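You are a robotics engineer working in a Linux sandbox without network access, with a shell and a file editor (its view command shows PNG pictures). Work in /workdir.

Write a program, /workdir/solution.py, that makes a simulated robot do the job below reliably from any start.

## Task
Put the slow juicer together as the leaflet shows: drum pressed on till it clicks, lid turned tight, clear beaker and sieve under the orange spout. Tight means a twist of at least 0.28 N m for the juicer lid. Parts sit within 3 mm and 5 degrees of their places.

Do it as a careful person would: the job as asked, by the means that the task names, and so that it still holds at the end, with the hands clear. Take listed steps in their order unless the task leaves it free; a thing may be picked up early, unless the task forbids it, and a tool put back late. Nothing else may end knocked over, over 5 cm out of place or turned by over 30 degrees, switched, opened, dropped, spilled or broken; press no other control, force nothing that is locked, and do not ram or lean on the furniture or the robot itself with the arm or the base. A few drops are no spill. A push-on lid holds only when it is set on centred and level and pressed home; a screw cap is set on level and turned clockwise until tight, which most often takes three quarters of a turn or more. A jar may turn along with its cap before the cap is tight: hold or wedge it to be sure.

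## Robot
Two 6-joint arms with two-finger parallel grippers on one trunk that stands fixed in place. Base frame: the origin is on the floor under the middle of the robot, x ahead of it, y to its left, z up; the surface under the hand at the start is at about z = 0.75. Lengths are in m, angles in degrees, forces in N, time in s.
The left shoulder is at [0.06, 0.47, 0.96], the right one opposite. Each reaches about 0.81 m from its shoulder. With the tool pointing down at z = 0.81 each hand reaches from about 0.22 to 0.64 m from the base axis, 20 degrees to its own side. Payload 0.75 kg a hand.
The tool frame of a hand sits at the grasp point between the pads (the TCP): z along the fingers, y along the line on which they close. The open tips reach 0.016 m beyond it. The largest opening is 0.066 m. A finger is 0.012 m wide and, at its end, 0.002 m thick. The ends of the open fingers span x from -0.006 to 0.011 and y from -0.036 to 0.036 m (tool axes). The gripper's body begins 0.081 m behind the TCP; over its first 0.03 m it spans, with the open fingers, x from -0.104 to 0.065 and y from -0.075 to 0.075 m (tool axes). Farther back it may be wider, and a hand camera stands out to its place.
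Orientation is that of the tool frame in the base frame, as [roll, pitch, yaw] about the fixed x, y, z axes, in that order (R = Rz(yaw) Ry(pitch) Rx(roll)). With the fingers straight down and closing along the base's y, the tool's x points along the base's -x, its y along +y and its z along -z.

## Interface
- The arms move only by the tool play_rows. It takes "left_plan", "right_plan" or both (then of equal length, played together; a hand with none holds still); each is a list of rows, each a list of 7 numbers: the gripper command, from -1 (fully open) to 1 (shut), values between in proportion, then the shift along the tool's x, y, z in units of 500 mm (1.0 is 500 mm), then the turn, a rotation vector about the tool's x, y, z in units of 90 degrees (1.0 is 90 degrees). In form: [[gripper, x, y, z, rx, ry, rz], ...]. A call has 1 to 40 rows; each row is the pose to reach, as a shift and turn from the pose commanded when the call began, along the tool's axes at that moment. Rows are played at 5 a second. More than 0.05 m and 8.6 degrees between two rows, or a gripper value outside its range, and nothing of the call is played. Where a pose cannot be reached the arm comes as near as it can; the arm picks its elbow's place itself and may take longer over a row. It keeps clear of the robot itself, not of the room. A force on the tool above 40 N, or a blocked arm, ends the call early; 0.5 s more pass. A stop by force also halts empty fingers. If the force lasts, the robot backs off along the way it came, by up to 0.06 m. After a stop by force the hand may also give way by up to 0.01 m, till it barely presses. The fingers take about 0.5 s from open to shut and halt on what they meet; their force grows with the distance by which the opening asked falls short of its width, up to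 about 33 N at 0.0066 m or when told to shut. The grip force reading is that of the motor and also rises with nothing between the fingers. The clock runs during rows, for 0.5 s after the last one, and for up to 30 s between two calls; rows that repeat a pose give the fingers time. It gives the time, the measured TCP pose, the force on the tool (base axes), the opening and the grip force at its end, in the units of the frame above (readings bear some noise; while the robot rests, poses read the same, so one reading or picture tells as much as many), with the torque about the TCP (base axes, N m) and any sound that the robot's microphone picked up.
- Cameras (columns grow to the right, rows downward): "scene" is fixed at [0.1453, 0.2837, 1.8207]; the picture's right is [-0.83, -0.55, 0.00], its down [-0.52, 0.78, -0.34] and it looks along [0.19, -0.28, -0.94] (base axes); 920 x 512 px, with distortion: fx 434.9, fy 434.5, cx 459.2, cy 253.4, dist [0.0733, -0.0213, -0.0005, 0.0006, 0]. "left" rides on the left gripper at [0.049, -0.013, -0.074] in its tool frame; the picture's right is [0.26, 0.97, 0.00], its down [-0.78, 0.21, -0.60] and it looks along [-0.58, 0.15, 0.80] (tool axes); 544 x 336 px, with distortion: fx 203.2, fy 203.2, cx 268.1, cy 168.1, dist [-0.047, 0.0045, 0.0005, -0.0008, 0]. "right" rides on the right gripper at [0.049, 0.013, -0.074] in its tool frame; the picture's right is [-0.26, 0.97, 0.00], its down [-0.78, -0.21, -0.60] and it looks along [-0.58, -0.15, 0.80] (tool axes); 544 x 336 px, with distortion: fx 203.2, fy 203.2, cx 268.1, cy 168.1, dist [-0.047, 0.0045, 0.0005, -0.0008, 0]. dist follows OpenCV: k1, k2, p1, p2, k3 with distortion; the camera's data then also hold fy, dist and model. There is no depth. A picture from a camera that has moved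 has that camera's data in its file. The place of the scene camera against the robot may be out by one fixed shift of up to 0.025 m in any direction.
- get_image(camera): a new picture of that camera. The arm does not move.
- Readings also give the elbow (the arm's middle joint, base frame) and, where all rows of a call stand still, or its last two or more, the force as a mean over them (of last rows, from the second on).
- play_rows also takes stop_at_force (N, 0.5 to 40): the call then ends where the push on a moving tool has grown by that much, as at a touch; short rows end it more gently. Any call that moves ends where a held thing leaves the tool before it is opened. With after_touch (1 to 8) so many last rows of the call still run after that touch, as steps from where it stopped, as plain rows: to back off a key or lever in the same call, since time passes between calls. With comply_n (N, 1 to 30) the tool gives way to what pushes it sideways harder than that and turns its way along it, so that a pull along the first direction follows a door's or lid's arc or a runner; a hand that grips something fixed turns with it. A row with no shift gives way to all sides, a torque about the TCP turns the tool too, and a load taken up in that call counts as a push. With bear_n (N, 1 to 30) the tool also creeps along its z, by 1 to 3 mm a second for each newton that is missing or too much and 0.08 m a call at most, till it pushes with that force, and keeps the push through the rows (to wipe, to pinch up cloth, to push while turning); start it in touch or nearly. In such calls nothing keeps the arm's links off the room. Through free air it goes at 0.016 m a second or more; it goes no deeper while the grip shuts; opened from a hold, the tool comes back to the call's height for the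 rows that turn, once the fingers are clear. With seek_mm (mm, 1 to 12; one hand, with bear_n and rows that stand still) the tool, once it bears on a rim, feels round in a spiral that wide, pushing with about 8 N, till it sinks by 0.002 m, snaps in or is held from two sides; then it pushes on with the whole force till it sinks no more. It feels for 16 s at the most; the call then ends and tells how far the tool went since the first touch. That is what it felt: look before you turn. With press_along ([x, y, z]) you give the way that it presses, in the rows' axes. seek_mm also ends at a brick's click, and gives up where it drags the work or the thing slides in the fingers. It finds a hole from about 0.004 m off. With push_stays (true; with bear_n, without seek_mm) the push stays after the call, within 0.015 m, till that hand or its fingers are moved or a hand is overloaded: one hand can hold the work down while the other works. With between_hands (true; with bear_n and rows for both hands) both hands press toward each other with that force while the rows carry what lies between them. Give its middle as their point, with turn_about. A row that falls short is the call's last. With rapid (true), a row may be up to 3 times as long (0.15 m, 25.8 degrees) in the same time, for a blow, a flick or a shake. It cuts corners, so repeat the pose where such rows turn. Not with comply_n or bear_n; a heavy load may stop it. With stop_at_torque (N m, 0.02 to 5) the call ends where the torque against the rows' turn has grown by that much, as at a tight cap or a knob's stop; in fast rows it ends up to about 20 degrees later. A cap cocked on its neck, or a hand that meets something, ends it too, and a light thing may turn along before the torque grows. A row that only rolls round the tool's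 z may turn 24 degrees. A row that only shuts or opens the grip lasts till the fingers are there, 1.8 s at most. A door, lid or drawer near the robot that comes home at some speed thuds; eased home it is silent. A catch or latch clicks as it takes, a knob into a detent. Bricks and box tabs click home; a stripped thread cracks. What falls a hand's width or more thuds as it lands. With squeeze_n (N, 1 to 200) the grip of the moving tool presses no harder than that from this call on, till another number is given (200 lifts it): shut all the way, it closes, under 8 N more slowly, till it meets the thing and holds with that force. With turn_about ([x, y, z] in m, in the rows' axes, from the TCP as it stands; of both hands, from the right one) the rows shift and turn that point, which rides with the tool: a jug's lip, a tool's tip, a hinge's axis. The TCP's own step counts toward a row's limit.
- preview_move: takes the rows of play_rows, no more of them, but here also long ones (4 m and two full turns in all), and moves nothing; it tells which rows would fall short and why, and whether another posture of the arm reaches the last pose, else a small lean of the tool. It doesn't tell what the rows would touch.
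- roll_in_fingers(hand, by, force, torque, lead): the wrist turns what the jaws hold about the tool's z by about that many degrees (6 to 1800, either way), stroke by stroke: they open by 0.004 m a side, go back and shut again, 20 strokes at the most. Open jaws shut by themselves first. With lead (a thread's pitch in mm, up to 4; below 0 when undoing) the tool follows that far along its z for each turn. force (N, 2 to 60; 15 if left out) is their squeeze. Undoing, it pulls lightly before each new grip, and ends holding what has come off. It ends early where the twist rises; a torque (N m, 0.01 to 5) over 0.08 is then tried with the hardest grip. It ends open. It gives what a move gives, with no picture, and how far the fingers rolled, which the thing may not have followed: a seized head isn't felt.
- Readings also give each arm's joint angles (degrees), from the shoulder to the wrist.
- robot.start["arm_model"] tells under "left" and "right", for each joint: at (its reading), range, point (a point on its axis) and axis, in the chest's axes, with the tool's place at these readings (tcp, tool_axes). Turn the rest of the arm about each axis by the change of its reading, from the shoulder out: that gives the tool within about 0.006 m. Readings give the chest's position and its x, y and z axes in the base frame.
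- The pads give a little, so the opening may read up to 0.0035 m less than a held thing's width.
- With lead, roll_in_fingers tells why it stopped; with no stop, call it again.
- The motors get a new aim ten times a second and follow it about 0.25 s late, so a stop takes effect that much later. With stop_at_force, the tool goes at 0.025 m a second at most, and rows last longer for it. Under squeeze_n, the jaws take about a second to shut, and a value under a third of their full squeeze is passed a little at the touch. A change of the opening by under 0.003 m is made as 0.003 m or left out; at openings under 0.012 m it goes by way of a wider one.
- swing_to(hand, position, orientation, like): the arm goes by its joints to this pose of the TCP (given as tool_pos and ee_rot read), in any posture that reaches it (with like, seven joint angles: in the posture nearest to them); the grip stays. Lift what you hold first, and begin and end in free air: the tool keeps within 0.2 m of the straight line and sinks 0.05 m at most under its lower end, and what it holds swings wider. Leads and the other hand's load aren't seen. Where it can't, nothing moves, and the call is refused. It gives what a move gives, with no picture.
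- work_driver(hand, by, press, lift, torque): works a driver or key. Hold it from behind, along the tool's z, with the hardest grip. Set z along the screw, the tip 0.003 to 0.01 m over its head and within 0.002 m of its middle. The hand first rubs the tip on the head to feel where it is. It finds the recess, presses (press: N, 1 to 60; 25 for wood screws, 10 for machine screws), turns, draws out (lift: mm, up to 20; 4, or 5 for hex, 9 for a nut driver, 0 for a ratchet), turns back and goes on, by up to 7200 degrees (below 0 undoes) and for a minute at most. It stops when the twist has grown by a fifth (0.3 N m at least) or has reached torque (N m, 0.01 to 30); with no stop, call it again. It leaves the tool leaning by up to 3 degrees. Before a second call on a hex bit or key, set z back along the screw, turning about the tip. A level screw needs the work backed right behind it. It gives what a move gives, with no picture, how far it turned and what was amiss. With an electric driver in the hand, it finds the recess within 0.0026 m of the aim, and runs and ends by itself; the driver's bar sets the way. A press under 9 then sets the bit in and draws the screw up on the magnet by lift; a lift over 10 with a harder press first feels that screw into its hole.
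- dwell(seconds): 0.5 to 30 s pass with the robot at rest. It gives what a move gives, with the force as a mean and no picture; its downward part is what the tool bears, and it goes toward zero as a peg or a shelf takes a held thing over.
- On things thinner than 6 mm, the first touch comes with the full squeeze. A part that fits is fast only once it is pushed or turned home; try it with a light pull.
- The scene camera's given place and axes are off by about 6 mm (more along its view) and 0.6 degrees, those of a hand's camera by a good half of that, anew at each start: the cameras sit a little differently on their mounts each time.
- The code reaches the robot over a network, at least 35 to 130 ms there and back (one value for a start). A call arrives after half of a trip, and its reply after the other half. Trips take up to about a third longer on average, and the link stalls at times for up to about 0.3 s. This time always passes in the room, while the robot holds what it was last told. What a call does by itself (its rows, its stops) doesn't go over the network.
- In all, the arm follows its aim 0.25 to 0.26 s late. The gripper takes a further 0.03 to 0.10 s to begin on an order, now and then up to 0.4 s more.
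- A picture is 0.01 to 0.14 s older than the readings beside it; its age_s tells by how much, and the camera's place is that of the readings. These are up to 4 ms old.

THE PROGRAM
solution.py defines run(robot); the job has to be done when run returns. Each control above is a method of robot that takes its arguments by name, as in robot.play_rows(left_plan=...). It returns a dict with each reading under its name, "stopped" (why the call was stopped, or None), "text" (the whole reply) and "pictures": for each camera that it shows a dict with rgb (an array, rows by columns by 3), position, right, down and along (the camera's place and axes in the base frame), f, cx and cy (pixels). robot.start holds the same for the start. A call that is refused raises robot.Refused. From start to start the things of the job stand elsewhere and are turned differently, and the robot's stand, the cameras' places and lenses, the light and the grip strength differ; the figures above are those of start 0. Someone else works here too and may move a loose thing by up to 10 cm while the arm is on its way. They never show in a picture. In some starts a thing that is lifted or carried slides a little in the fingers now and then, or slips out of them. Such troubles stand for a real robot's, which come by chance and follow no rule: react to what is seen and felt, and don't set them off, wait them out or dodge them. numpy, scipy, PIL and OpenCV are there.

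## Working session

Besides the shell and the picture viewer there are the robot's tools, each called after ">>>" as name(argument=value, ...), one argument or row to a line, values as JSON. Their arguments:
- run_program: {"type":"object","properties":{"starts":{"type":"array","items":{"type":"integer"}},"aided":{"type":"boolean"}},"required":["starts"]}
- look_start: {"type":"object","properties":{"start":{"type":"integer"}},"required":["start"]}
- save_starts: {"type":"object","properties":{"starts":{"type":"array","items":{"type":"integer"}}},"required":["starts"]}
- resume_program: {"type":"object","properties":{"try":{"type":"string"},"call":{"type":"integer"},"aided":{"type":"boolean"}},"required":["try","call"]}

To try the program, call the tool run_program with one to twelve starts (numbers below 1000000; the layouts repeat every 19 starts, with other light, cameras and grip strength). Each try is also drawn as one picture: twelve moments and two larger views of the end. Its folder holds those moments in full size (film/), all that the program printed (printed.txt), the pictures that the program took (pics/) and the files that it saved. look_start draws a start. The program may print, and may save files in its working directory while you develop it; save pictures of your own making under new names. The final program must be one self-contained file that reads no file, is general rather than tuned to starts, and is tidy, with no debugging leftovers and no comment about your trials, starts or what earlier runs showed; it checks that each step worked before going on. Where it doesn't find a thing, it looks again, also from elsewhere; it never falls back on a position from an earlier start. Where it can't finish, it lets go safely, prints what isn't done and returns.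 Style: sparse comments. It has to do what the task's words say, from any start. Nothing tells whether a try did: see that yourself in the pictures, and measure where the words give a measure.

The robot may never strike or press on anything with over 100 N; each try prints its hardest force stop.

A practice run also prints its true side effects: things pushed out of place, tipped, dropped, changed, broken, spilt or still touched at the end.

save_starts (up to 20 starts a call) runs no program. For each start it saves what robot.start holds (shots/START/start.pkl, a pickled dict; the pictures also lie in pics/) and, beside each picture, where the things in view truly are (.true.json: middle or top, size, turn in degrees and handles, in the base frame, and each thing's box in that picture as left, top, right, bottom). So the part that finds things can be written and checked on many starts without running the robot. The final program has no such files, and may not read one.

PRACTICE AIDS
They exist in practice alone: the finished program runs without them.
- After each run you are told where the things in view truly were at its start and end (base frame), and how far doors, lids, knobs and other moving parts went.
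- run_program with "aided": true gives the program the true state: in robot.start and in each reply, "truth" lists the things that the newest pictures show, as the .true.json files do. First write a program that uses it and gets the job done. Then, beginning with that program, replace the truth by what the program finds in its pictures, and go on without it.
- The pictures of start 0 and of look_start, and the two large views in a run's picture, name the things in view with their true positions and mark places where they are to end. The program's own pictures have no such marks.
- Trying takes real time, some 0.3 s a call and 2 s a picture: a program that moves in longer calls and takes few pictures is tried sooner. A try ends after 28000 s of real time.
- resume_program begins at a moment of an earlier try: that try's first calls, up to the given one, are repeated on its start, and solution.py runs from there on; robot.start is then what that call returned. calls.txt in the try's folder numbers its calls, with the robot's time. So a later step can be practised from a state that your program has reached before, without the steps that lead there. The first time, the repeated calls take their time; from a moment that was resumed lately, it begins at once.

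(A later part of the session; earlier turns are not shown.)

```bash
cd /workdir && sed -n 275,332p src/80_job.py; cat src/50_arm.py
```

```text
                self.locate(self.base)
        raise Trouble('the base could not be brought within reach')

    # ---- holding

    def stance(self, arm, part, T, tilt, side, lift, headings, posts):
        """The cost of holding the part at T with each heading."""
        costs, cloud = [], hand_cloud(part.opening)
        for heading in headings:
            hand = part.grasp(T, heading, tilt, side)
            cost = max(strain(arm.angles(hand)), strain(arm.angles(shifted(hand, lift * UP))))
            if cost < np.inf:
                cost += 4 * crowding(apply(hand, cloud), posts, .016) + ((heading - arm.heading(T[:3, 3])) / 70) ** 2
            costs.append(cost)
        return np.array(costs)

    def choose(self, arm, part):
        """The cost, tilt, wall and the two headings with which the arm best takes the part to its seat,
        or, if it has fallen, stands it up."""
        headings, options = np.arange(-130, 61, 10) * arm.side, []
        here, there, posts = part.world(), part.goal(), self.posts(part)
        about = self.posts(part, self.drum, self.base) if part is self.seal else posts
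        twist = bearing(there[:3, 0]) - bearing(here[:3, 0]) if part.keyed else 0
        for side in (1, -1) if part.reach else (0,):
            for tilt in range(part.tilts[0], part.tilts[1] + 1, 5):
                if fallen(here):
                    for rest in (lean(here) - tilt, tilt - lean(here)):
                        take, = self.stance(arm, part, here, rest, side, .03, [arm.heading(part.place)], posts)
                        options.append((take + ((abs(rest) - tilt) / 40) ** 2, rest, side, 0, 0))
                    continue
                take = self.stance(arm, part, here, tilt, side, .03, headings - twist, posts)
                give = self.stance(arm, part, there, tilt, side, part.entry + .012, headings, about)
                i, j = (np.argmin(take + give),) * 2 if part.keyed else (np.argmin(take), np.argmin(give))
                options.append((take[i] + give[j] + (tilt - part.tilts[0]) / 15, tilt, side, headings[i] - twist, headings[j]))
        return min(options, key=first)

    def carrying(self, arm, T, heading=None):
        """The hand's pose that gives the held part the pose T, turned about its axis to suit a heading."""
        hand = T @ inv(arm.load.T)
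        return hand if heading is None else T @ pose(R=turn('z', heading - facing(hand))) @ inv(arm.load.T)

    def close(self, arm, part):
        arm.grip(0, 6 if part.squeeze > 10 else 14, squeeze_n=part.squeeze)
        if not part.width - 8 * MM < arm.width < part.width + 3 * MM:
            raise Trouble('the fingers did not close on it')

    def open(self, arm, opening):
        if arm.load:
            self.belief.attach(arm.load, None)
        arm.load = None
        arm.grip(min(opening, OPEN), squeeze_n=200)

    def fetch(self, part, lenience):
        (cost, tilt, side, heading, goal_heading), arm = min(((self.choose(a, part), a) for a in self.arms), key=first)
        if cost == np.inf:
            part.lose()
            raise Trouble('it is out of reach')
        part.heading = None if part.keyed else goal_heading


# ---------------------------------------------------------------- arms

UPPER, FORE, PALM = .3058, .3, .1997
CRANK = np.array([0, 11.23, -11.23, 0, 0, 0])
LIMITS = np.array([(-170, 170), (-88, 78), (-5, 160), (-165, 165), (-100, 120), (-165, 165)])
GIVE = np.array([.66, .24, .22, .8, 1.2, 2.3])  # degrees for each N m
OPEN = 66 * MM
PINCH = np.array([3.8, 0, 12]) * MM


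class Trouble(Exception):
    """A step that did not work out."""


class Astray(Trouble):
    def __init__(self):
        super().__init__('the base is not where it was')


def chain(q):
    """The tool's pose in the shoulder's axes, and each joint's twist."""
    T, twists = np.eye(4), []
    for angle, axis, length in zip(q, 'zyyzyz', (0, UPPER, FORE, 0, 0, PALM)):
        way = T[:3, 'xyz'.index(axis)]
        twists.append(np.r_[np.cross(T[:3, 3], way), way])
        R = turn(axis, angle)
        T = T @ pose(R[:, 2] * length, R)
    return T, np.array(twists).T


def solve(T, near):
    """The joint angles, nearest to near, that give the tool this pose; None out of reach."""
    wrist = T[:3, 3] - T[:3, 2] * PALM
    span = norm(wrist)
    if not .1 < span < UPPER + FORE - MM:
        return None
    heading, slope = bearing(wrist), np.arccos(wrist[2] / span) / DEG
    upper = slope - np.arccos((UPPER ** 2 + span ** 2 - FORE ** 2) / (2 * UPPER * span)) / DEG
    fore = slope + np.arccos((FORE ** 2 + span ** 2 - UPPER ** 2) / (2 * FORE * span)) / DEG
    M = (turn('z', heading) @ turn('y', fore)).T @ T[:3, :3]
    options = [np.array([heading, upper, fore - upper, bearing(s * M[:2, 2]), s * np.arccos(np.clip(M[2, 2], -1, 1)) / DEG,
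                         bearing(s * M[2, :2] * [-1, 1])]) for s in (1, -1)]
    return min(options, key=lambda q: norm(q - near))


def pointing(heading, tilt):
    """Tool axes with the fingers leaning from straight down toward a heading, the camera beneath them."""
    return turn('z', heading) @ turn('y', 180 - tilt)


class Joints(Frame):
    """The tool as the joint readings q place it; T holds the readings' offsets."""
    q = None

    def world(self):
        return self.parent.world() @ chain(self.q + self.T)[0]

    def sway(self, size):
        J = self.parent.sway(size)
        J[:, self.columns] += adjoint(self.parent.world()) @ chain(self.q + self.T)[1] * DEG
        return J

    def correct(self, error):
        self.T = self.T + error


class Lag:
    """How far the command has to lead each soft joint: a filter on its sag and its friction."""

    def __init__(self):
        self.x = np.array([(0, .3), (-.85, .6), (-.5, .42), (0, .18), (-.1, .22), (0, .3)])
        self.doubt = np.array([(.06, .1), (.3, .2), (.25, .12), (.06, .05), (.12, .05), (.06, .06)])
        self.P = np.array([np.diag(d ** 2) for d in self.doubt])

    @staticmethod
    def terms(q, way):
        upper, fore = np.sin(q[1] * DEG), np.sin((q[1] + q[2]) * DEG)
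        load = np.array([1, upper + .6 * fore + .05, .9 * fore + .1, 1, 1, 1])
        return np.c_[load, way * (.3 + .7 * abs(load))]

    def lead(self, q, way):
        return (self.terms(q, way) * self.x).sum(1)

    def age(self, degrees):
        self.P += np.array([np.diag(d ** 2) for d in self.doubt]) * min(.008 + degrees / 250, .3)

    def learn(self, q, way, error):
        for j, h in enumerate(self.terms(q, way)):
            if way[j]:
                gain = self.P[j] @ h / (h @ self.P[j] @ h + (.1, .15, .22, .25, .25, .25)[j] ** 2)
                self.x[j] += gain * np.clip(error[j], -1.5, 1.5)
                self.P[j] -= np.outer(gain, h @ self.P[j])
        self.x[:, 1] = np.clip(self.x[:, 1], 0, 1.6)


class Arm:
    SLACK = spread(.6, .6, .15, .15)
    REACH = .592

    def __init__(self, robot, belief, name):
        self.robot, self.belief, self.name = robot, belief, name
        self.side = 1 if name == 'left' else -1
        start = robot.start
        self.shoulder = np.add(start['chest position'], start['arm_model'][name]['point'][1]).round(3)
        self.stand = Frame(belief, pose(self.shoulder), spread(3, 2, .6, .6))
        self.joints = Joints(belief, np.zeros(6), (1.5, 1.5, 1.5, 3.5, 3, 3.5), self.stand)
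        self.hand = Frame(belief, np.eye(4), self.SLACK, self.joints)
        mount = inv(self.reading(start)) @ View(start['pictures'][name]).told
        self.camera = Frame(belief, mount, spread(2, 4, .22, .22), self.hand)
        self.fingers = [Frame(belief, np.eye(4), spread(.1, .1, .01, .01), self.hand, FINGERS[s]) for s in (1, -1)]
        self.signs = np.array([-self.side, 1, 1, -self.side, 1, -self.side])
        self.lag, self.opening, self.load, self.snaps = Lag(), OPEN, None, 0
        self.read(start)
        self.command, self.synced, self.blocked = self.joints.q, False, False

    def reading(self, reply):
        R = Rotation.from_euler('xyz', reply[self.name + '_ee_rot'], degrees=True).as_matrix()
        return pose(reply[self.name + '_tool_pos'], R)

    def read(self, reply):
        rough = np.delete(reply[self.name + '_joint angles'], 2) * self.signs + CRANK
        q = solve(shifted(self.reading(reply), -self.shoulder), rough)
        q = rough if q is None or norm(q - rough) > 4 else q
        keep = 1.0 if self.joints.q is None else np.exp(-norm(q - self.joints.q) / 40)
        self.joints.q, self.hand.T = q, step(keep * gap(np.eye(4), self.hand.T))
        self.belief.loosen(self.hand, self.SLACK * np.sqrt(1 - keep ** 2), keep)
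        self.width = reply[self.name + '_width']
        self.snaps += len(re.findall(r'heard:.*(snap|click)', reply['text']))
        self.force = np.array(reply[self.name + '_contact_force'])
        self.torque = np.array(reply[self.name + '_torque'])
        for finger, side in zip(self.fingers, (1, -1)):
            finger.T = pose((0, side * self.width / 2, 0))

    @property
    def pose(self):
        return self.hand.world()

    def heading(self, point):
        return bearing(point - self.shoulder)

    def angles(self, T, near=None):
        """The readings at which the hand truly has this pose; None where it cannot."""
        near = self.joints.q * [1, 1, 1, .3, 1, .3] if near is None else near
        q = solve(inv(self.stand.world()) @ T @ inv(self.hand.T), near + self.joints.T)
        if q is None:
            return None
        q = q - self.joints.T
        return q if (q > LIMITS[:, 0]).all() and (q < LIMITS[:, 1]).all() else None

    def rest(self):
        return self.angles(pose([.26, self.side * .48, 1.1], pointing(0, 0)))

    def pose_at(self, q):
        return self.stand.world() @ chain(q + self.joints.T)[0] @ self.hand.T

    def within_reach(self, T):
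        """The pose, drawn toward the shoulder as far as that is needed."""
        wrist = T[:3, 3] - T[:3, 2] * PALM - self.shoulder
        flat = np.hypot(*wrist[:2])
        return shifted(T, wrist * [1, 1, 0] * (min(np.sqrt(max(self.REACH ** 2 - wrist[2] ** 2, 0)), flat) / flat - 1))

    def order(self, control, command, **arguments):
        """Calls a control that is to end at this joint command. False if the call was cut short."""
        try:
            reply = control(**arguments)
        except self.robot.Refused as refusal:
            raise Trouble(f'the {self.name} arm refused to move ({refusal})')
        self.read(reply)
        self.command, self.blocked = command, bool(reply['stopped'])
        cut = self.blocked or 'now the measured' in reply['text'] or 'out of reach' in reply['text']
        if cut:
            self.command, self.synced = self.joints.q + self.lag.lead(self.joints.q, 0), False
        if self.load and ('left the tool' in reply['text'] or self.width < self.load.width - 10 * MM):
            self.load.lose()
            self.load = None
            raise Trouble('it slipped out of the fingers')
        return not cut

    def jump(self, q):
        """Goes to joint readings by an absolute order, after which the command is known again."""
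        q = q + self.lag.lead(q, 0)
        T = shifted(chain(q)[0], self.shoulder)
        self.synced = self.order(self.robot.swing_to, q, hand=self.name, position=T[:3, 3].tolist(),
                                 orientation=Rotation.from_matrix(T[:3, :3]).as_euler('xyz', degrees=True).tolist(),
                                 like=np.insert((q - CRANK) * self.signs, 2, 0).tolist())
        return self.synced

    def play(self, commands, **options):
        """Plays joint commands as rows, split where they are too long. False if the call was cut short."""
        path = [self.command]
        for q in commands:
            d = gap(chain(path[-1])[0], chain(q)[0])
            count = int(max(norm(d[:3]) / .036, norm(d[3:]) / DEG / 6, abs(q - path[-1]).max() / 9)) + 1
            path += list(np.linspace(path[-1], q, count + 1)[1:])
        grip = float(np.clip(1 - 2 * self.opening / OPEN, -1, 1))
        for k in range(1, len(path), 40):
            origin, part = chain(self.command)[0], path[k:k + 40]
            rows = [[grip, *(gap(origin, chain(q)[0]) / ([.5] * 3 + [np.pi / 2] * 3)).tolist()] for q in part]
            if not self.order(self.robot.play_rows, part[-1], **{self.name + '_plan': rows}, **options):
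                return False
        return True

    def follow(self, path, free=True, **options):
        """Goes through joint readings, leading each joint by what sag and friction hold it back."""
        start, end = self.joints.q, path[-1]
        moves = np.diff([start, *path], axis=0)
        ways = np.sign(moves) * (abs(moves) * len(path) > .04)
        commands = [q + self.lag.lead(q, way) for q, way in zip(path, ways)]
        done = self.play(commands + commands[-1:] * 2 + [end + self.lag.lead(end, 0)], **options)
        self.lag.age(norm((end - start)[:3]))
        if done and free and self.synced:
            self.lag.learn(end, ways[-1], end - self.joints.q)
        return done

    def glide(self, *goals, pace=.012, **options):
        """Moves the hand along straight lines, by pace a row."""
        path, T, q = [], self.pose, self.joints.q
        for goal in goals:
            d = gap(T, goal)
            count = int(max(norm(d[:3]), norm(d[3:]) * .2) / pace) + 1
            for share in np.arange(1, count + 1) / count:
                q = self.angles(T @ step(d * share), q)
                if q is None:
                    raise Trouble(f'the {self.name} arm cannot reach')
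                path.append(q)
            T = goal
        return self.follow(path, **options)

    def settle(self, goal, within=.6 * MM, tries=4):
        for _ in range(tries):
            miss = goal[:3, 3] - self.pose[:3, 3]
            if norm(miss * [1, 1, .5]) < within:
                break
            self.glide(goal, pace=.004)

    def push(self, force, q, rows=8, **options):
        """Leads the joints beyond the readings q by as much as makes the hand exert this force."""
        T, twists = chain(q)
        end = q + self.lag.lead(q, 0) + GIVE * (twists.T @ np.r_[force, np.cross(T[:3, 3], force)])
        return self.play([*np.linspace(self.command, end, rows + 1)[1:], end, end], **options)

    def grip(self, opening, rows=4, **options):
        self.opening = opening
        self.play([self.command] * rows, **options)

    def look(self):
        view = View(self.robot.get_image(camera=self.name)['pictures'][self.name])
        view.T = self.camera.world()
        return view
```

```bash
cd /workdir && cat src/75_things.py src/70_search.py src/60_room.py src/25_parts.py
```

```text
# ---------------------------------------------------------------- the juicer (sizes in mm)

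TRAY_FLOOR = .1, .145


class Thing(Frame):
    """A frame with a shape, patches of colour, and upright posts (x, y, radius, top) that enclose it.
    A true sighting shows the share plain of its edges."""

    def __init__(self, belief, name, shape, patches, posts, plain):
        super().__init__(belief, None, np.zeros(6), None, shape)
        self.name, self.patches, self.bulk, self.plain = name, patches, np.array(posts, float) * MM, plain
        self.height = self.bulk[:, 3].max()

    @property
    def place(self):
        return self.world()[:3, 3]

    def posts(self):
        tops = apply(self.world(), self.bulk[:, [0, 1, 3]])
        return np.c_[tops[:, :2], self.bulk[:, 2], tops[:, 2]]

    def cloud(self):
        a = np.arange(12) * 30 * DEG
        return np.array([(x + r * c, y + r * s, z) for x, y, r, top in self.bulk for z in (0, top)
                         for c, s in [(0, 0), *zip(np.cos(a), np.sin(a))]])


class Part(Thing):
    """A part with its seat on its host. It meets the host at entry above the seat, the fit is close from gate on,
    and it comes down to rest; it is let go drop above that. It is held at height hold,
    across its middle or by a wall that lies reach from it. Fallen on its side, it has the lean and height lies."""

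    def __init__(self, belief, name, shape, patches, posts, host, seat, entry, gate, hold, width, plain,
                 reach=0, rest=0, tilts=(20, 45), squeeze=200, keyed=False, drop=-3, lies=None):
        super().__init__(belief, name, shape, patches, posts, plain)
        self.host, self.seat, self.tilts, self.squeeze = host, np.array(seat) * MM, tilts, squeeze
        self.entry, self.gate, self.rest, self.drop = entry * MM, gate * MM, rest * MM, drop * MM
        self.hold, self.width, self.reach = hold * MM, width * MM, reach * MM
        self.opening = min(self.width + 20 * MM, OPEN)
        self.keyed, self.lies, self.fitted = keyed, lies, False
        self.own_shape, self.last, self.heading = shape, None, None

    def goal(self, above=0.0):
        return self.host.world() @ pose(self.seat + above * UP)

    def offset(self):
        """How far it is beside its seat, how far above it, and how much it leans."""
        D = inv(self.goal()) @ self.world()
        return norm(D[:2, 3]), D[2, 3], lean(D)

    def sits(self):
        aside, above, leaning = self.offset()
        return aside < 2.4 * MM and abs(above - self.rest / 2) < 2.7 * MM + self.rest / 2 and leaning < 3.5

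    def by_seat(self):
        """Whether it is, or last was, over its seat."""
        spot = self.last if self.T is None else self.place
        return spot is not None and norm((spot - self.goal()[:3, 3])[:2]) < .05

    def lose(self):
        self.last, self.T, self.shape, self.pivot = self.place, None, self.own_shape, np.eye(4)

    def postures(self):
        """The turns in which it is looked for, with the height of its origin."""
        yield [turn('z', angle) for angle in range(0, 360, 6 if self.keyed else 360)], 0
        if self.lies and self.last is not None:
            yield [turn('z', angle) @ turn('y', self.lies[0]) for angle in range(0, 360, 10)], self.lies[1] * MM

    def grasp(self, T, heading, tilt, side):
        """The hand's pose for holding it at T. On its side it is taken from its top end, whatever the heading."""
        R = pointing(bearing(-tilt * T[:3, 2]) if fallen(T) else heading, tilt)
        return pose(apply(T, self.hold * UP) + side * self.reach * R[:, 1] - R @ PINCH, R)


def juicer(b):
    """The trays, the base, and the parts in the leaflet's order."""
    trays = [Thing(b, side + ' tray', TRAY, [patch('teal', 97, 6, (0, y)) for y in (45, -45)], [(0, 0, 1, 10)], plain=.4)
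             for side in ('left', 'right')]
    base = Thing(b, 'base', BASE, [*(patch('ivory', 15, z, (-20, 0)) for z in (40, 70)),
                                   *(patch('dark', 8, 11, (-45, y)) for y in (-115, -60, 60, 115))],
                 [(0, 0, 54, 110), (0, 0, 7, 127), (0, 90, 60, 17), (0, -90, 60, 17)], plain=.56)
    clear = Part(b, 'clear beaker', CLEAR, [patch('glass', 18, 40)], [(0, 0, 30, 64)],
                 base, (0, 94, 12), entry=5, gate=5, hold=44, width=59, plain=.37, drop=1, lies=(90, 29.5))
    black = Part(b, 'black beaker', BLACK, [patch('black', 18, 50)], [(0, 0, 30, 64)],
                 base, (0, -94, 12), entry=5, gate=5, hold=44, width=58, plain=.52, drop=1, lies=(90, 29.2))
    sieve = Part(b, 'sieve', SIEVE, [patch('steel', 26, 24)], [(0, 0, 30, 31)],
                 clear, (0, 0, 42), entry=22, gate=10, hold=27.5, width=58, plain=.53, drop=10.5, lies=(66, 18.5))
    drum = Part(b, 'drum', DRUM, [patch('dark', 6, 10, (0, -62)), patch('orange', 2, 9, (0, 81)), patch('glass', 28, 25)],
                [(0, 0, 43, 50), (0, -55, 16, 20), (0, -72, 16, 20), (0, 55, 9, 17), (0, 77, 9, 17)],
                base, (0, 0, 100), entry=26, gate=10, hold=36, width=2.5, plain=.42, reach=41.8, rest=1, keyed=True)
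    seal = Part(b, 'seal', SEAL, [patch('orange', 13.5, 7)], [(0, 0, 17, 10)],
                drum, (0, 0, 5), entry=36, gate=21, hold=7.5, width=32, plain=.66, tilts=(5, 40), squeeze=2.5, drop=2.5)
    cage = Part(b, 'cage', CAGE, [patch('green', 36, 50)], [(0, 0, 38, 55)],
                drum, (0, 0, 5), entry=45, gate=8, hold=51, width=3, plain=.58, reach=36, drop=2.5, lies=(90, 37.5))
    strainer = Part(b, 'strainer', STRAINER, [patch('dark', 31, 60)], [(0, 0, 33, 65)],
                    drum, (0, 0, 5), entry=55, gate=10, hold=60.5, width=3.5, plain=.55, reach=31, drop=2.5, lies=(79, 22))
    auger = Part(b, 'auger', AUGER, [patch('brown', 10, 32)], [(0, 0, 22, 45), (0, 0, 8, 68)],
                 drum, (0, 0, 15), entry=55, gate=11, hold=62, width=13.5, plain=.52, tilts=(20, 50), lies=(80, 16))
    lid = Part(b, 'lid', LID, [patch('glass', 30, 25)], [(0, 0, 47, 38), (0, 0, 23, 85)],
               drum, (0, 0, 40), entry=42, gate=10, hold=66, width=46, plain=.41, rest=3, tilts=(35, 55))
    cone = Part(b, 'feed cone', CONE, [patch('cream', 25, 22)], [(0, 0, 31, 34)],
                lid, (0, 0, 72), entry=13, gate=13, hold=30, width=61, plain=.55, tilts=(35, 55), squeeze=9, lies=(65, 17))
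    pusher = Part(b, 'pusher', PUSHER, [patch('dark', 9, 40)], [(0, 0, 21, 45), (0, 0, 14, 71)],
                  cone, (0, 0, -23), entry=57, gate=38, hold=60, width=27, plain=.52, tilts=(30, 60), lies=(83, 15.7))
    return trays, base, [clear, black, sieve, drum, seal, cage, strainer, auger, lid, cone, pusher]


# ---------------------------------------------------------------- finding things anywhere

# Mean and spread of the logarithms of brightness, of red against green and of blue against both; the table is 0.
COLOURS = {'teal': ((-.6, -.3, .11), (.7, .08, .07)), 'orange': ((-.65, .39, -.88), (.5, .12, .22)),
           'green': ((-.95, -.46, -.31), (.5, .15, .14)), 'brown': ((-1, .35, -.45), (.4, .12, .16)),
           'cream': ((-.5, .04, -.14), (.4, .05, .06)), 'steel': ((-.95, 0, -.04), (.45, .05, .05)),
           'dark': ((-1.35, -.02, -.01), (.42, .08, .08)), 'black': ((-2.4, 0, .02), (.7, .09, .09)),
           'glass': ((-.4, -.09, .03), (.3, .09, .06)), 'ivory': ((-.2, .02, -.08), (.45, .05, .07))}
WAYS = 8


def patch(colour, r, z, at=(0, 0)):
    """Points of a thing that show this colour."""
    a = np.arange(10) * 36 * DEG
    return WAYS + list(COLOURS).index(colour), np.c_[at[0] + r * np.cos(a), at[1] + r * np.sin(a), z + 0 * a] * MM


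def grid(low, high, z, pitch=3 * MM):
    return box(np.arange(low[0], high[0], pitch), np.arange(low[1], high[1], pitch), [z])


class Chart:
    """A view, as one layer for each direction of edges and one for each colour; blind where bodies are in the way."""

    def __init__(self, view, bodies=()):
        self.view = view
        gx, gy = (cv2.Sobel(view.image, -1, *order) / 8 for order in ((1, 0), (0, 1)))
        layers, (v, u) = [], np.indices(gx.shape[:2], np.float32)
        way = np.arctan2(2 * (gx * gy).sum(2), (gx * gx - gy * gy).sum(2)) / 2
        rise = np.sqrt((gx * gx + gy * gy).sum(2))
        beside = np.maximum(*(cv2.remap(rise, u + s * np.cos(way), v + s * np.sin(way), cv2.INTER_LINEAR) for s in (1, -1)))
        power = (rise / (25 + view.image[..., 0]) ** .7) ** 2
        strength = np.where(rise >= beside, power / (power + .13 ** 2), 0)
        for k in range(WAYS):
            layer = (strength * np.cos(way - k * np.pi / WAYS) ** 10).astype(np.float32)
            layers.append(cv2.GaussianBlur(cv2.dilate(layer, np.ones((3, 3))), (0, 0), .6))
        rgb = cv2.GaussianBlur(view.rgb.astype(np.float32), (0, 0), 1) + 8
        low, high = np.percentile(rgb.sum(2), (80, 95))
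        white = np.median(rgb[(rgb.sum(2) >= low) & (rgb.sum(2) <= high)], axis=0)
        tints = np.log(rgb / white) @ np.array([[1 / 3, 1, -.5], [1 / 3, -1, -.5], [1 / 3, 0, 1]])
        layers += [np.exp(-(((tints - mean) / sigma) ** 2).sum(2) / 4) for mean, sigma in COLOURS.values()]
        blind, eye = np.zeros(u[::4, ::4].size, bool), view.T[:3, 3]
        far = eye + view.rays(np.c_[u[::4, ::4].ravel(), v[::4, ::4].ravel()])
        for body, place in bodies:
            blind |= body.hides(apply(inv(place), eye), apply(inv(place), far))
        blind = cv2.dilate(blind.reshape(u[::4, ::4].shape).astype(np.uint8), np.ones((3, 3)))
        self.sight = 1 - cv2.resize(blind, u.shape[::-1])
        self.sight[[0, -1]] = self.sight[:, [0, -1]] = 0
        self.layers = np.array(layers, np.float32) * self.sight

    def read(self, X, layer):
        """For each row of points, the sum of a layer over them and how many of them are in sight."""
        u, v = np.moveaxis(np.clip(self.view.project(X).round(), 0, self.view.size - 1).astype(int), -1, 0)
        return np.array([self.layers[layer, v, u].sum(-1), self.sight[v, u].sum(-1)])


def candidates(charts, thing, places, turns, count=4):
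    """The best few (score, pose) of a thing among these places and turns: sifted by colour, ranked by edges too."""
    colours = np.ones((len(turns), len(places)))
    for R, colour in zip(turns, colours):
        for layer, points in thing.patches:
            live = colour > .3
            found, seen = sum(chart.read(places[live, None] + points @ R.T, layer) for chart in charts)
            colour[live] *= ((found + .6) / (seen + 2)) ** (1 / len(thing.patches))
    best = np.argsort(-colours, axis=None)[:8000]
    ways, spots = np.unravel_index(best[colours.flat[best] > .33], colours.shape)
    cells = np.unique(np.c_[ways, places[spots] // .04], axis=0, return_inverse=True)[1].ravel()
    scores = np.zeros(len(spots))
    for cell in np.unique(cells):
        own, sums = cells == cell, 0
        T = pose(places[spots[own]].mean(0), turns[ways[own][0]])
        for chart in charts:
            _, X, _, normals, _, _ = chart.view.trace(thing.shape, T, [(thing.shape, T)], 6)
            layer = (np.arctan2(normals[:, 1], normals[:, 0]) / np.pi * WAYS).round().astype(int) % WAYS
            sums = sums + chart.read(X + (places[spots[own]] - T[:3, 3])[:, None], layer)
        scores[own] = sums[0] / (sums[1] + 15) * colours[ways[own], spots[own]] ** .5
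    result = []
    while len(result) < count and scores.any():
        k = scores.argmax()
        result.append((scores[k], pose(places[spots[k]], turns[ways[k]])))
        scores[norm(places[spots] - places[spots[k]], axis=1) < .025] = 0
    return result


# ---------------------------------------------------------------- keeping clear

def hand_cloud(opening):
    """Points on the fingers and on the gripper's body, in the tool's axes."""
    tip, knee = box((-2, 9), (0, 2), (16,)), np.array([(-13, 4, -24), (-13, 19, -24), (17.5, 4, -24), (17.5, 19, -24)])
    root = box((-32, 28), (8, 28), (-55,))
    blade = np.vstack([np.linspace(tip, knee, 6), np.linspace(knee, root, 4)]).reshape(-1, 3) + [0, opening / MM / 2, 0]
    body = np.vstack([box(np.linspace(-104, 65, 8), np.linspace(-75, 75, 7), (-81,)),
                      box((-104, 65), np.linspace(-75, 75, 5), (-111, -150))])
    return np.vstack([blade, blade * [1, -1, 1], body]) * MM


def gaps(points, posts):
    """The least distance of the points from each upright post (x, y, radius, top)."""
    aside = norm(points[:, None, :2] - posts[:, :2], axis=2) - posts[:, 2]
    above = points[:, 2:] - posts[:, 3]
    return np.where((aside > 0) & (above > 0), np.hypot(aside, above), np.maximum(aside, above)).min(0)


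def crowding(points, posts, margin):
    return (np.maximum(1 - gaps(points, posts) / margin, 0) ** 2).sum()


def strain(q):
    """How awkward a posture is: stretched, folded, or with the wrist near a limit or straight."""
    if q is None:
        return np.inf
    over = np.array([(44 - q[2]) / 14, (q[2] - 138) / 12, (22 - abs(q[4])) / 12, (abs(q[3]) - 85) / 30,
                     (q[4] - 100) / 12, (-15 - q[4]) / 40, (abs(q[5]) - 120) / 25, (-50 - q[1]) / 20])
    return (np.maximum(over, 0) ** 2).sum()


def finger(side):
    flip = np.array([1, side, 1])
    edges = [((8.7, .1, 16), (-1.1, 0, 15.8)), ((9.2, .4, 13.3), (18.8, 6.2, -38)), ((-2, .25, 13.3), (-23.1, 6, -46.2)),
             ((8.4, 1.3, 17), (12.6, 10, -3.3)), ((.5, 2.4, -7.2), (-12.8, 6.1, -44.2)), ((3.2, 2.3, -6), (10.4, 6.2, -43))]
    blade = [(8.7, .1, 16), (-1.1, 0, 15.8), (8.7, 2, 16), (-1.1, 2, 15.8), (18.8, 6.2, -38), (17.5, 19, -23.6),
             (-32.5, 8.6, -73), (-32.5, 22, -73), (15, 8.6, -62), (18, 26, -42)]
    root = [(15.5 + 12.5 * np.cos(a), y, -49.5 + 12.5 * np.sin(a)) for a in np.arange(12) * 30 * DEG for y in (7.5, 28.5)]
    return Shape([line(a * flip, b * flip) for a, b in edges],
                 blocks=[blade * flip, root * flip, box((-30, 20), (8.6, 28), (-58, -85)) * flip])


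FINGERS = {side: finger(side) for side in (1, -1)}
TRAY = Shape(outline(105.2, 150.2, 13.6, 10.3, TEAL, -1) + outline(104.7, 149.8, 13.6, 3.9, TEAL, 1))
BASE = Shape(outline(59.4, 134.4, 22.2, 11.4, face=-1) + outline(59.4, 134.4, 22.2, 2.8, face=1)
             + [ring(53.8, 12.3, face=1)]
             + [ring(r, z, span=span, face=face) for span in ((-65, 65), (115, 245))
                for r, z, face in ((47.7, 109.5, -1), (43.7, 109.5, 1), (47.7, 100.3, 1), (43.7, 100.3, -1))]
             + [ring(r, 16.3, at=(0, y)) for r in (31.5, 31.5) for y in (95.3, -95.3)],
             [(54.2, 14, 49.7, 97), (5.8, 104, 5.8, 124)], [[(53.5, 12), (49, 99), (0, 99)]],
             [box((-56, 56), (-128, 128), (2, 10))])
CLEAR = Shape([ring(29.5, 64), ring(27.4, 64), ring(29.2, 0, face=1)]
              + [ring(29.6, z, ORANGE) for z in (52.9, 36.8, 20.8)], [(29.6, 3, 29.6, 61)])
BLACK = Shape([ring(29.2, 64), ring(27, 64), ring(29.1, 1.4)], [(29.2, 3, 29.2, 61)],
              [[(0, 3), (27.3, 3), (27.3, 63), (29, 63), (29, 0)]])
SIEVE = Shape([ring(29.3, 31.1), ring(24.9, 31.1), ring(23.4, 14.4, face=-1), ring(16.9, 3.2, face=-1),
               ring(29.2, 21.2, face=1)], [], [[(0, 1), (19, 1), (23, 14), (25, 30), (29, 30), (25, 16), (20, 0)]])
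SEAL = Shape([ring(17, 9.9), ring(10.1, 9.9), ring(17, 0.8), ring(10.1, 0.8)], [(17, 1, 17, 9)],
             [[(10.3, 0), (10.3, 9.3), (16.8, 9.3), (16.8, 0)]])
DRUM = Shape([ring(42.5, 50.2), ring(43.1, 36.9, DARK), ring(43.1, 22.8, DARK), ring(43.2, 1.5, face=1),
              ring(41.1, 0.4, face=-1), ring(7.7, 14)]
             + [line((x, -46, z), (x, -81.7, z)) for x in (-12.9, 12.9) for z in (0.6, 19.5)]
             + [line((x, -81.7, 0.6), (x, -81.7, 19.5)) for x in (-12.9, 12.9)]
             + [line((-6.6, y, 16.7), (6.6, y, 16.7)) for y in (83.8, 76.7)]
             + [line((x, y, 1), (x, y, 16.7)) for x in (-6.6, 6.6) for y in (83.8, 76.7)],
             [(42.9, 3, 42.9, 47)], [], [box((-12, 12), (-79, -43), (1.5, 18.5)), box((-8, 8), (80, 84), (2, 13))])
CAGE = Shape([ring(r, z) for r in (37.4, 34.6) for z in (55, 43.7)]
             + [ring(r, z) for r in (37.6, 34.1) for z in (6.7, 0.1)], [],
             [[(35, low), (35, high), (37, high), (37, low)] for low, high in ((43.5, 54.5), (.5, 5.5))])
STRAINER = Shape([ring(32.9, 64.8), ring(28.9, 64.9), ring(27.6, 51.8, face=-1), ring(31.5, 52.5, face=1),
                  ring(24.1, 11), ring(22.3, 0.4, face=1)], [(24.1, 10, 30, 48)],
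                 [[(20, 0), (29.3, 51), (29.3, 64), (32.5, 64), (31.5, 51), (29.5, 50), (22, 0)]])
AUGER = Shape([ring(6.9, 67.5), ring(18.7, 43.4), ring(21.9, 34), ring(16.1, 0.2, face=1)],
              [(6.8, 57, 6.8, 66), (8.8, 52, 18.3, 44)], [[(0, 67), (6.5, 67), (6.5, 54), (19, 42), (15, 0)]])
LID = Shape([ring(21.7, 84.8), ring(22.8, 38, face=1), ring(40.1, 37.9), ring(46.4, 31, face=-1),
             ring(47.6, 1.5, face=1), ring(46.7, 8.2, face=1)], [(23, 44, 23, 81), (47, 10, 47, 28)],
            [[(21.5, 42), (21.5, 83)]])
CONE = Shape([ring(31, 34), ring(28.8, 33.9), ring(16.8, 15.1), ring(16.9, 0.5), ring(30.9, 24.4, face=1),
              ring(19.4, 1.3, face=1)], [(30.9, 25, 30.9, 33)],
             [[(17, 0), (17, 13.5), (29.2, 25), (29.2, 33), (30.7, 33), (30.7, 24), (19, 12), (19, 0)]])
PUSHER = Shape([ring(13.3, 70.4, face=-1), ring(20.5, 39.8), ring(15.9, 1.2)], [(13.8, 48, 13.8, 67), (15.3, 2, 15.3, 32)],
               [[(0, 68.5), (13.5, 68.5), (13.5, 45), (20, 39), (15.5, 35), (15.5, 0)]])
```

```bash
cd /workdir && cat src/10_geometry.py src/20_shape.py src/30_view.py src/40_belief.py
```

```text
"""Puts the slow juicer together with two soft arms, guided by edge models of its parts."""
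import re
from operator import itemgetter

import cv2
import numpy as np
from scipy.spatial import ConvexHull
from scipy.spatial.transform import Rotation

MM, DEG = 0.001, np.pi / 180
TABLE = 0.75
UP = np.array([0.0, 0.0, 1.0])
norm, first = np.linalg.norm, itemgetter(0)


# ---------------------------------------------------------------- poses

def pose(p=(0, 0, 0), R=np.eye(3)):
    T = np.eye(4)
    T[:3, :3], T[:3, 3] = R, p
    return T


def turn(axis, degrees):
    c, s, R = np.cos(degrees * DEG), np.sin(degrees * DEG), np.eye(3)
    i, j = {'x': (1, 2), 'y': (2, 0), 'z': (0, 1)}[axis]
    R[i, i], R[i, j], R[j, i], R[j, j] = c, -s, s, c
    return R


def apply(T, X):
    return np.asarray(X) @ T[:3, :3].T + T[:3, 3]


def inv(T):
    return pose(-T[:3, :3].T @ T[:3, 3], T[:3, :3].T)


def step(d):
    """The pose of a shift and a rotation vector."""
    return pose(d[:3], Rotation.from_rotvec(d[3:]).as_matrix())


def gap(A, B):
    """The shift and rotation vector that lead from A to B, in A's axes."""
    D = inv(A) @ B
    return np.r_[D[:3, 3], Rotation.from_matrix(D[:3, :3]).as_rotvec()]


def adjoint(T):
    A = np.zeros((6, 6))
    A[:3, :3] = A[3:, 3:] = T[:3, :3]
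    A[:3, 3:] = np.cross(T[:3, 3], T[:3, :3].T).T
    return A


def shifted(T, d):
    return pose(T[:3, 3] + d, T[:3, :3])


def spread(side, along, tilt, spin):
    """Standard deviations of a pose, given in mm and degrees."""
    return np.r_[np.array([side, side, along]) * MM, np.array([tilt, tilt, spin]) * DEG]


def lean(T):
    return np.arccos(np.clip(T[2, 2], -1, 1)) / DEG


def fallen(T):
    return lean(T) > 50


def bearing(v):
    return np.arctan2(v[1], v[0]) / DEG


def level(T, z):
    return pose([*T[:2, 3], z], turn('z', bearing(T[:3, 0])))


def drawn_back(T, distance):
    return shifted(T, -distance * T[:3, 2])


def facing(T):
    return bearing(np.cross(T[:3, 1], UP))


# ---------------------------------------------------------------- shapes (mm, from the middle of the foot)

STEP, DARK, ORANGE, TEAL = range(4)


def ring(r, z, kind=STEP, at=(0, 0), span=(0, 360), face=0):
    """A circular edge; with face 1 (-1) only where its wall turns to (from) the eye."""
    count = int(np.clip(r * (span[1] - span[0]) * DEG / 2, 8, 80))
    a = (span[0] + (span[1] - span[0]) * (np.arange(count) + .5) / count) * DEG
    out = np.c_[np.cos(a), np.sin(a), 0 * a]
    return r * out + [*at, z], np.cross(UP, out), face * out, kind


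def line(a, b, kind=STEP, face=(0, 0, 0)):
    a, b = np.array(a, float), np.array(b, float)
    count = int(np.clip(norm(b - a) / 2, 3, 40))
    share = (np.arange(count)[:, None] + .5) / count
    return a + (b - a) * share, np.tile((b - a) / norm(b - a), (count, 1)), np.tile(face, (count, 1)), kind


def outline(x, y, r, z, kind=STEP, face=0):
    """The edges of a rectangle with rounded corners."""
    edges = []
    for quarter in range(4):
        R, (a, b) = turn('z', 90 * quarter), (y, x) if quarter % 2 else (x, y)
        edges.append(line(R @ [a, r - b, z], R @ [a, b - r, z], kind, face * R[:, 0]))
        edges.append(ring(r, z, kind, (R @ [a - r, b - r, 0])[:2], (90 * quarter, 90 * quarter + 90), face))
    return edges


def box(xs, ys, zs):
    return np.array([(x, y, z) for x in xs for y in ys for z in zs], float)


class Shape:
    """Edges, round walls whose outline shows, and the round and flat bodies that hide what lies behind."""

    def __init__(self, edges, walls=(), solids=(), blocks=()):
        self.points = np.vstack([e[0] for e in edges]) * MM
        self.tangents = np.vstack([e[1] for e in edges])
        self.faces = np.vstack([e[2] for e in edges])
        self.kinds = np.concatenate([np.full(len(e[0]), e[3]) for e in edges])
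        self.groups = np.concatenate([np.full(len(e[0]), g) for g, e in enumerate(edges)])
        rows = []
        for g, (r0, z0, r1, z1) in enumerate(walls):
            points, tangents, _, _ = line((r0, 0, z0), (r1, 0, z1))
            rows += [(p[0] * MM, p[2] * MM, t[0], t[2], len(edges) + g) for p, t in zip(points, tangents)]
        self.walls = np.array(rows).reshape(-1, 5)
        self.cones = np.array([(*a, *b) for s in solids for a, b in zip(s, s[1:])], float).reshape(-1, 4) * MM
        self.cones[:, 3] += 1e-6 * (self.cones[:, 3] == self.cones[:, 1])
        self.blocks = [ConvexHull(np.array(b) * MM).equations for b in blocks]
        extent = np.vstack([self.points] + [np.array(b) * MM for b in blocks])
        self.middle = (extent.min(0) + extent.max(0)) / 2
        self.radius = norm(extent - self.middle, axis=1).max() + 5 * MM

    def edges(self, eye):
        """Points, tangents, kinds (below 0: not to be seen) and groups of the edges, as seen from eye."""
        turned = ((eye - self.points) * self.faces).sum(1) < 0
        parts = [(self.points, self.tangents, np.where(turned, -1, self.kinds), self.groups)]
        r, z, dr, dz, group = self.walls.T
        cos = (dz * r - dr * (z - eye[2])) / (dz * np.hypot(*eye[:2]) + 1e-12)
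        for side in (1, -1):
            a = np.arctan2(eye[1], eye[0]) + side * np.arccos(np.clip(cos, -1, 1))
            parts.append((np.c_[r * np.cos(a), r * np.sin(a), z], np.c_[dr * np.cos(a), dr * np.sin(a), dz] * side,
                          np.where(abs(cos) < .9, STEP, -1), group.astype(int)))
        return [np.concatenate(column) for column in zip(*parts)]

    def hides(self, eye, X):
        """Which of the points X this body hides from eye."""
        hidden = np.zeros(len(X), bool)
        length = norm(X - eye, axis=1)
        near = norm(np.cross(X - eye, self.middle - eye), axis=1) < self.radius * length
        if not near.any():
            return hidden
        ray, end, hit = X[near] - eye, 1 - 1.5 * MM / length[near], False
        r0, z0, r1, z1 = self.cones.T[:, :, None]
        slope = (r1 - r0) / (z1 - z0)
        start, grow = r0 - .3 * MM + slope * (eye[2] - z0), slope * ray[:, 2]
        a, b = (ray[:, :2] ** 2).sum(1) - grow ** 2, ray[:, :2] @ eye[:2] - start * grow
        square = b * b - a * (eye[:2] @ eye[:2] - start ** 2)
        for side in (1, -1):
            t = (side * np.sqrt(np.maximum(square, 0)) - b) / a
            z = eye[2] + t * ray[:, 2]
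            hit = hit | ((square > 0) & (t > 0) & (t < end) & ((z - z0) * (z - z1) < 0)).any(0)
        for planes in self.blocks:
            rate = ray @ planes[:, :3].T + 1e-12
            t = -(planes[:, :3] @ eye + planes[:, 3] + .2 * MM) / rate
            hit = hit | (np.where(rate < 0, t, 0).max(1) < np.minimum(np.where(rate > 0, t, 1).min(1), end))
        hidden[near] = hit
        return hidden


class Squashed:
    """A shape that is pressed to a share of its size along one way."""

    def __init__(self, shape, way, share):
        self.shape, (self.forth, self.back) = shape, (np.eye(3) + (s - 1) * np.outer(way, way) for s in (share, 1 / share))

    def edges(self, eye):
        points, tangents, kinds, groups = self.shape.edges(eye @ self.back)
        return points @ self.forth, tangents @ self.forth, kinds, groups

    def hides(self, eye, X):
        return self.shape.hides(eye @ self.back, X @ self.back)


# ---------------------------------------------------------------- pictures

class View:
    """A picture, with its lens and the camera's pose T."""
    CHANNELS = np.array([[.33, .7, -.35], [.45, -.7, -.35], [.22, 0, .7]], np.float32)

    def __init__(self, picture):
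        self.rgb = np.asarray(picture['rgb'])
        self.image = cv2.GaussianBlur(self.rgb.astype(np.float32), (0, 0), .6) @ self.CHANNELS
        self.focus = np.array([picture['f'], picture.get('fy', picture['f'])])
        self.centre = np.array([picture['cx'], picture['cy']])
        self.distortion = picture.get('dist', np.zeros(5))
        self.size = np.array(self.rgb.shape[1::-1])
        axes = np.c_[picture['right'], picture['down'], picture['along']]
        self.T = self.told = pose(picture['position'], Rotation.from_matrix(axes).as_matrix())

    def project(self, X):
        x = apply(inv(self.T), X)
        flat = x[..., :2] / np.maximum(x[..., 2:], MM)
        r = np.minimum((flat ** 2).sum(-1, keepdims=True), 4)
        k1, k2, p1, p2 = self.distortion[:4]
        return self.centre + self.focus * (flat * (1 + k1 * r + k2 * r * r + 2 * flat @ [[p2], [p1]]) + r * [p2, p1])

    def rays(self, uv):
        flat = ((uv - self.centre) / self.focus)[:, None]
        flat = cv2.undistortPoints(flat, np.eye(3), np.array(self.distortion, float))[:, 0]
        return np.c_[flat, np.ones(len(flat))] @ self.T[:3, :3].T

    def inside(self, uv, margin=3):
        return ((uv > margin) & (uv < self.size - 1 - margin)).all(-1)

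    def trace(self, shape, T, bodies, spacing=3):
        """The edge points of a shape that no body hides: index, place, pixel, normal, kind and group."""
        eye = self.T[:3, 3]
        points, tangents, kinds, groups = shape.edges(apply(inv(T), eye))
        X = apply(T, points)
        uv = self.project(X)
        i = np.flatnonzero((kinds >= 0) & self.inside(uv) & ((X - eye) @ self.T[:3, 2] > .02))
        i = i[np.unique(np.c_[groups[i], uv[i] // spacing], axis=0, return_index=True)[1]]
        for body, place in bodies:
            back = inv(place)
            i = i[~body.hides(apply(back, eye), apply(back, X[i]))]
        normals = (self.project(X[i] + .1 * MM * tangents[i] @ T[:3, :3].T) - uv[i])[:, ::-1] * [1, -1]
        return i, X[i], uv[i], normals / norm(normals, axis=1, keepdims=True), kinds[i], groups[i]

    def lever(self, X, normals):
        """Pixels along the normals for each unit of a twist about the origin."""
        uv = self.project(X)
        rate = np.stack([((self.project(X + 1e-5 * e) - uv) * normals).sum(1) for e in np.eye(3)], 1) / 1e-5
        return np.c_[rate, np.cross(X, rate)]

    def marks(self, uv, normals, kinds, reach):
        """Offsets and strengths of the likeliest edges along each normal."""
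        offsets = np.arange(-reach - 2, reach + 2.1, .5)
        spots = uv[:, None] + offsets[:, None] * normals[:, None]
        aside = normals[:, None, ::-1] * [1.2, -1.2]
        strip = sum(cv2.remap(self.image, (spots + k * aside).astype(np.float32), None, cv2.INTER_LINEAR,
                              borderMode=cv2.BORDER_REPLICATE) for k in (-1, 0, 1)) / 3
        flanks = (strip[:, :-6] + strip[:, 6:]) / 2
        rise, dip = strip[:, 4:-2] - strip[:, 2:-4], flanks - strip[:, 3:-3]
        tint = strip[..., 1] / (strip[..., 0] + 20)
        teal = abs(tint[:, 4:-2] - tint[:, 2:-4]) * (flanks[..., 0] + 20)
        signal = np.choose(kinds[:, None], [norm(rise, axis=2), dip[..., 0], dip @ [.15, -1, .6], teal])
        a, b, c = signal[:, :-2], signal[:, 1:-1], signal[:, 2:]
        places = offsets[4:-4] + np.clip(.25 * (a - c) / np.minimum(a - 2 * b + c, -1e-6), -.5, .5)
        power = (b / (25 + flanks[:, 1:-1, 0]) ** .7) ** 2
        strengths = np.where((b > a) & (b >= c) & (b > 0), power / (power + .13 ** 2), 0)
        best = np.argsort(-strengths, axis=1)[:, :int(np.clip(reach * .8, 3, 10))]
        return np.take_along_axis(places, best, 1), np.take_along_axis(strengths, best, 1)


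# ---------------------------------------------------------------- what is known, and how well

class Frame:
    """A pose T in its parent's axes, whose error is a block of the belief's covariance.
    Doubts about it are given in the axes of its pivot."""
    pivot = np.eye(4)

    def __init__(self, belief, T, sigma, parent=None, shape=None):
        self.T, self.parent, self.shape = T, parent, shape
        self.columns = belief.add(self, sigma)

    def world(self):
        return self.parent.world() @ self.T if self.parent else self.T

    def sway(self, size):
        """The twist of this frame about the origin for each unit of error."""
        J = self.parent.sway(size) if self.parent else np.zeros((6, size))
        J[:, self.columns] += adjoint(self.world())
        return J

    def correct(self, error):
        self.T = self.T @ step(error)


class Belief:
    """A Kalman filter over all frames, fed with the edges in pictures."""
    MODEL_ERROR = spread(.15, .15, .1, .1)

    def __init__(self):
        self.frames, self.P = [], np.zeros((0, 0))
        self.random = np.random.default_rng(0)

    def add(self, frame, sigma):
        columns = slice(len(self.P), len(self.P) + len(sigma))
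        self.P = np.pad(self.P, (0, len(sigma)))
        self.P[columns, columns] = np.diag(np.square(sigma))
        self.frames.append(frame)
        return columns

    def loosen(self, frame, sigma, keep=1.0):
        root = adjoint(frame.pivot) * sigma
        self.P[frame.columns] *= keep
        self.P[:, frame.columns] *= keep
        self.P[frame.columns, frame.columns] += root @ root.T

    def put(self, frame, T, sigma, parent=None):
        frame.T, frame.parent = T, parent
        self.loosen(frame, sigma, 0)

    def relative(self, frame, other):
        """The error of a frame against another, in its own axes, for each unit of error."""
        size = len(self.P)
        return adjoint(inv(frame.world())) @ (frame.sway(size) - (other.sway(size) if other else 0))

    def attach(self, frame, parent):
        A = np.eye(len(self.P))
        A[frame.columns] = self.relative(frame, parent)
        self.P = A @ self.P @ A.T
        frame.T, frame.parent = inv(parent.world()) @ frame.world() if parent else frame.world(), parent

    def state(self):
        return self.P.copy(), [f.T for f in self.frames]

    def restore(self, state):
        self.P = state[0].copy()
        for frame, T in zip(self.frames, state[1]):
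            frame.T = T

    def bodies(self):
        return [(f.shape, f.world()) for f in self.frames if f.shape and f.T is not None]

    def fit(self, view, camera, things, least=0.0):
        """Aligns the things' edges with the picture. Gives the share of each thing's edges that was found;
        learns nothing if the first thing's share is under least."""
        before = self.state()
        values, vectors = np.linalg.eigh(self.P)
        root = vectors * np.sqrt(np.maximum(values, 0))
        _, gains, ways = np.linalg.svd(np.vstack([self.relative(t, camera) for t in things]) @ root, full_matrices=False)
        basis = root @ ways[gains > 2e-6].T
        rank = basis.shape[1]
        z = np.zeros(rank + 6 * len(things))
        for stage in range(4):
            view.T, bodies = camera.world(), self.bodies()
            traces = [view.trace(t.shape, t.world(), bodies) for t in things]
            owner = np.concatenate([np.full(len(trace[0]), k) for k, trace in enumerate(traces)])
            _, X, uv, normals, kinds, groups = (np.concatenate(column) for column in zip(*traces))
            if (owner == 0).sum() < 12:
                found = np.zeros(len(owner))
                break
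            levers, D = view.lever(X, normals), np.zeros((len(X), len(z)))
            for k, thing in enumerate(things):
                own = levers[owner == k] @ adjoint(thing.world())
                D[owner == k, :rank] = own @ self.relative(thing, camera) @ basis
                D[owner == k, rank + 6 * k:rank + 6 * k + 6] = own * self.MODEL_ERROR
            width = np.percentile(norm(D, axis=1), 90) / (1, 4, np.inf, np.inf)[stage]
            places, strengths = view.marks(uv, normals, kinds, int(np.clip(3 * width + 3, 3, 60)))
            places += (D[:, :rank] @ z[:rank])[:, None]
            z, found = self.align(D, places, strengths, z, width, (1, .25, 0, 0)[stage])
            member = np.unique(1000 * owner + groups)[:, None] == 1000 * owner + groups
            sums, weight = member @ (D * found[:, None]) * 2, 2 * member @ found + 1 / .25 ** 2
            information = np.eye(len(z)) + 2 * (D.T * found) @ D - (sums.T / weight) @ sums
            seen = nearest(places, strengths, D @ z, 1.0)[0]
            if stage > 1:
                z = np.linalg.solve(information, 2 * D.T @ (found * seen) - (sums.T / weight) @ (2 * member @ (found * seen)))
            self.restore(before)
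            for frame in self.frames:
                if frame.T is not None:
                    frame.correct((basis @ z[:rank])[frame.columns])
        shares = [found[owner == k].sum() / max(20, (owner == k).sum()) for k in range(len(things))]
        if shares[0] > least:
            self.P = self.P - basis @ (np.eye(rank) - np.linalg.inv(information)[:rank, :rank]) @ basis.T
        else:
            self.restore(before)
        view.T = camera.world()
        return shares

    def align(self, D, places, strengths, start, width, scatter):
        """The errors, in standard deviations, that put most edge points on marks; tried from many starts."""
        Z = start[None]
        if scatter and width > .7:
            Z = start + scatter * self.random.normal(size=(1200, len(start))) * self.random.uniform(.3, 1.4, (1200, 1))
            few = self.random.permutation(len(D))[:150]
            scores = nearest(places[few], strengths[few], Z @ D[few].T, max(1.2, width / 4))[1].sum(1)
            Z = np.vstack([start, Z[np.argsort(-scores)[:24]]])
        for blur in np.geomspace(max(1.2, width / 4), .9, 8):
            seen, found = nearest(places, strengths, Z @ D.T, blur)
            weighted = D.T * found[:, None] / blur ** 2
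            Z = np.linalg.solve(np.eye(len(start)) + weighted @ D, weighted @ seen[..., None])[..., 0]
        found = nearest(places, strengths, Z @ D.T, 1.0)[1]
        best = np.argmax(found.sum(1) - (Z ** 2).sum(1) / 2)
        return Z[best], found[best]


def nearest(places, strengths, expected, blur):
    """For each edge point the mark that best fits the expected offset, and how well."""
    fits = strengths * np.exp(-.5 * ((places - expected[..., None]) / blur) ** 2)
    best = fits.argmax(-1)
    return places[np.arange(len(places)), best], np.take_along_axis(fits, best[..., None], -1)[..., 0]
```

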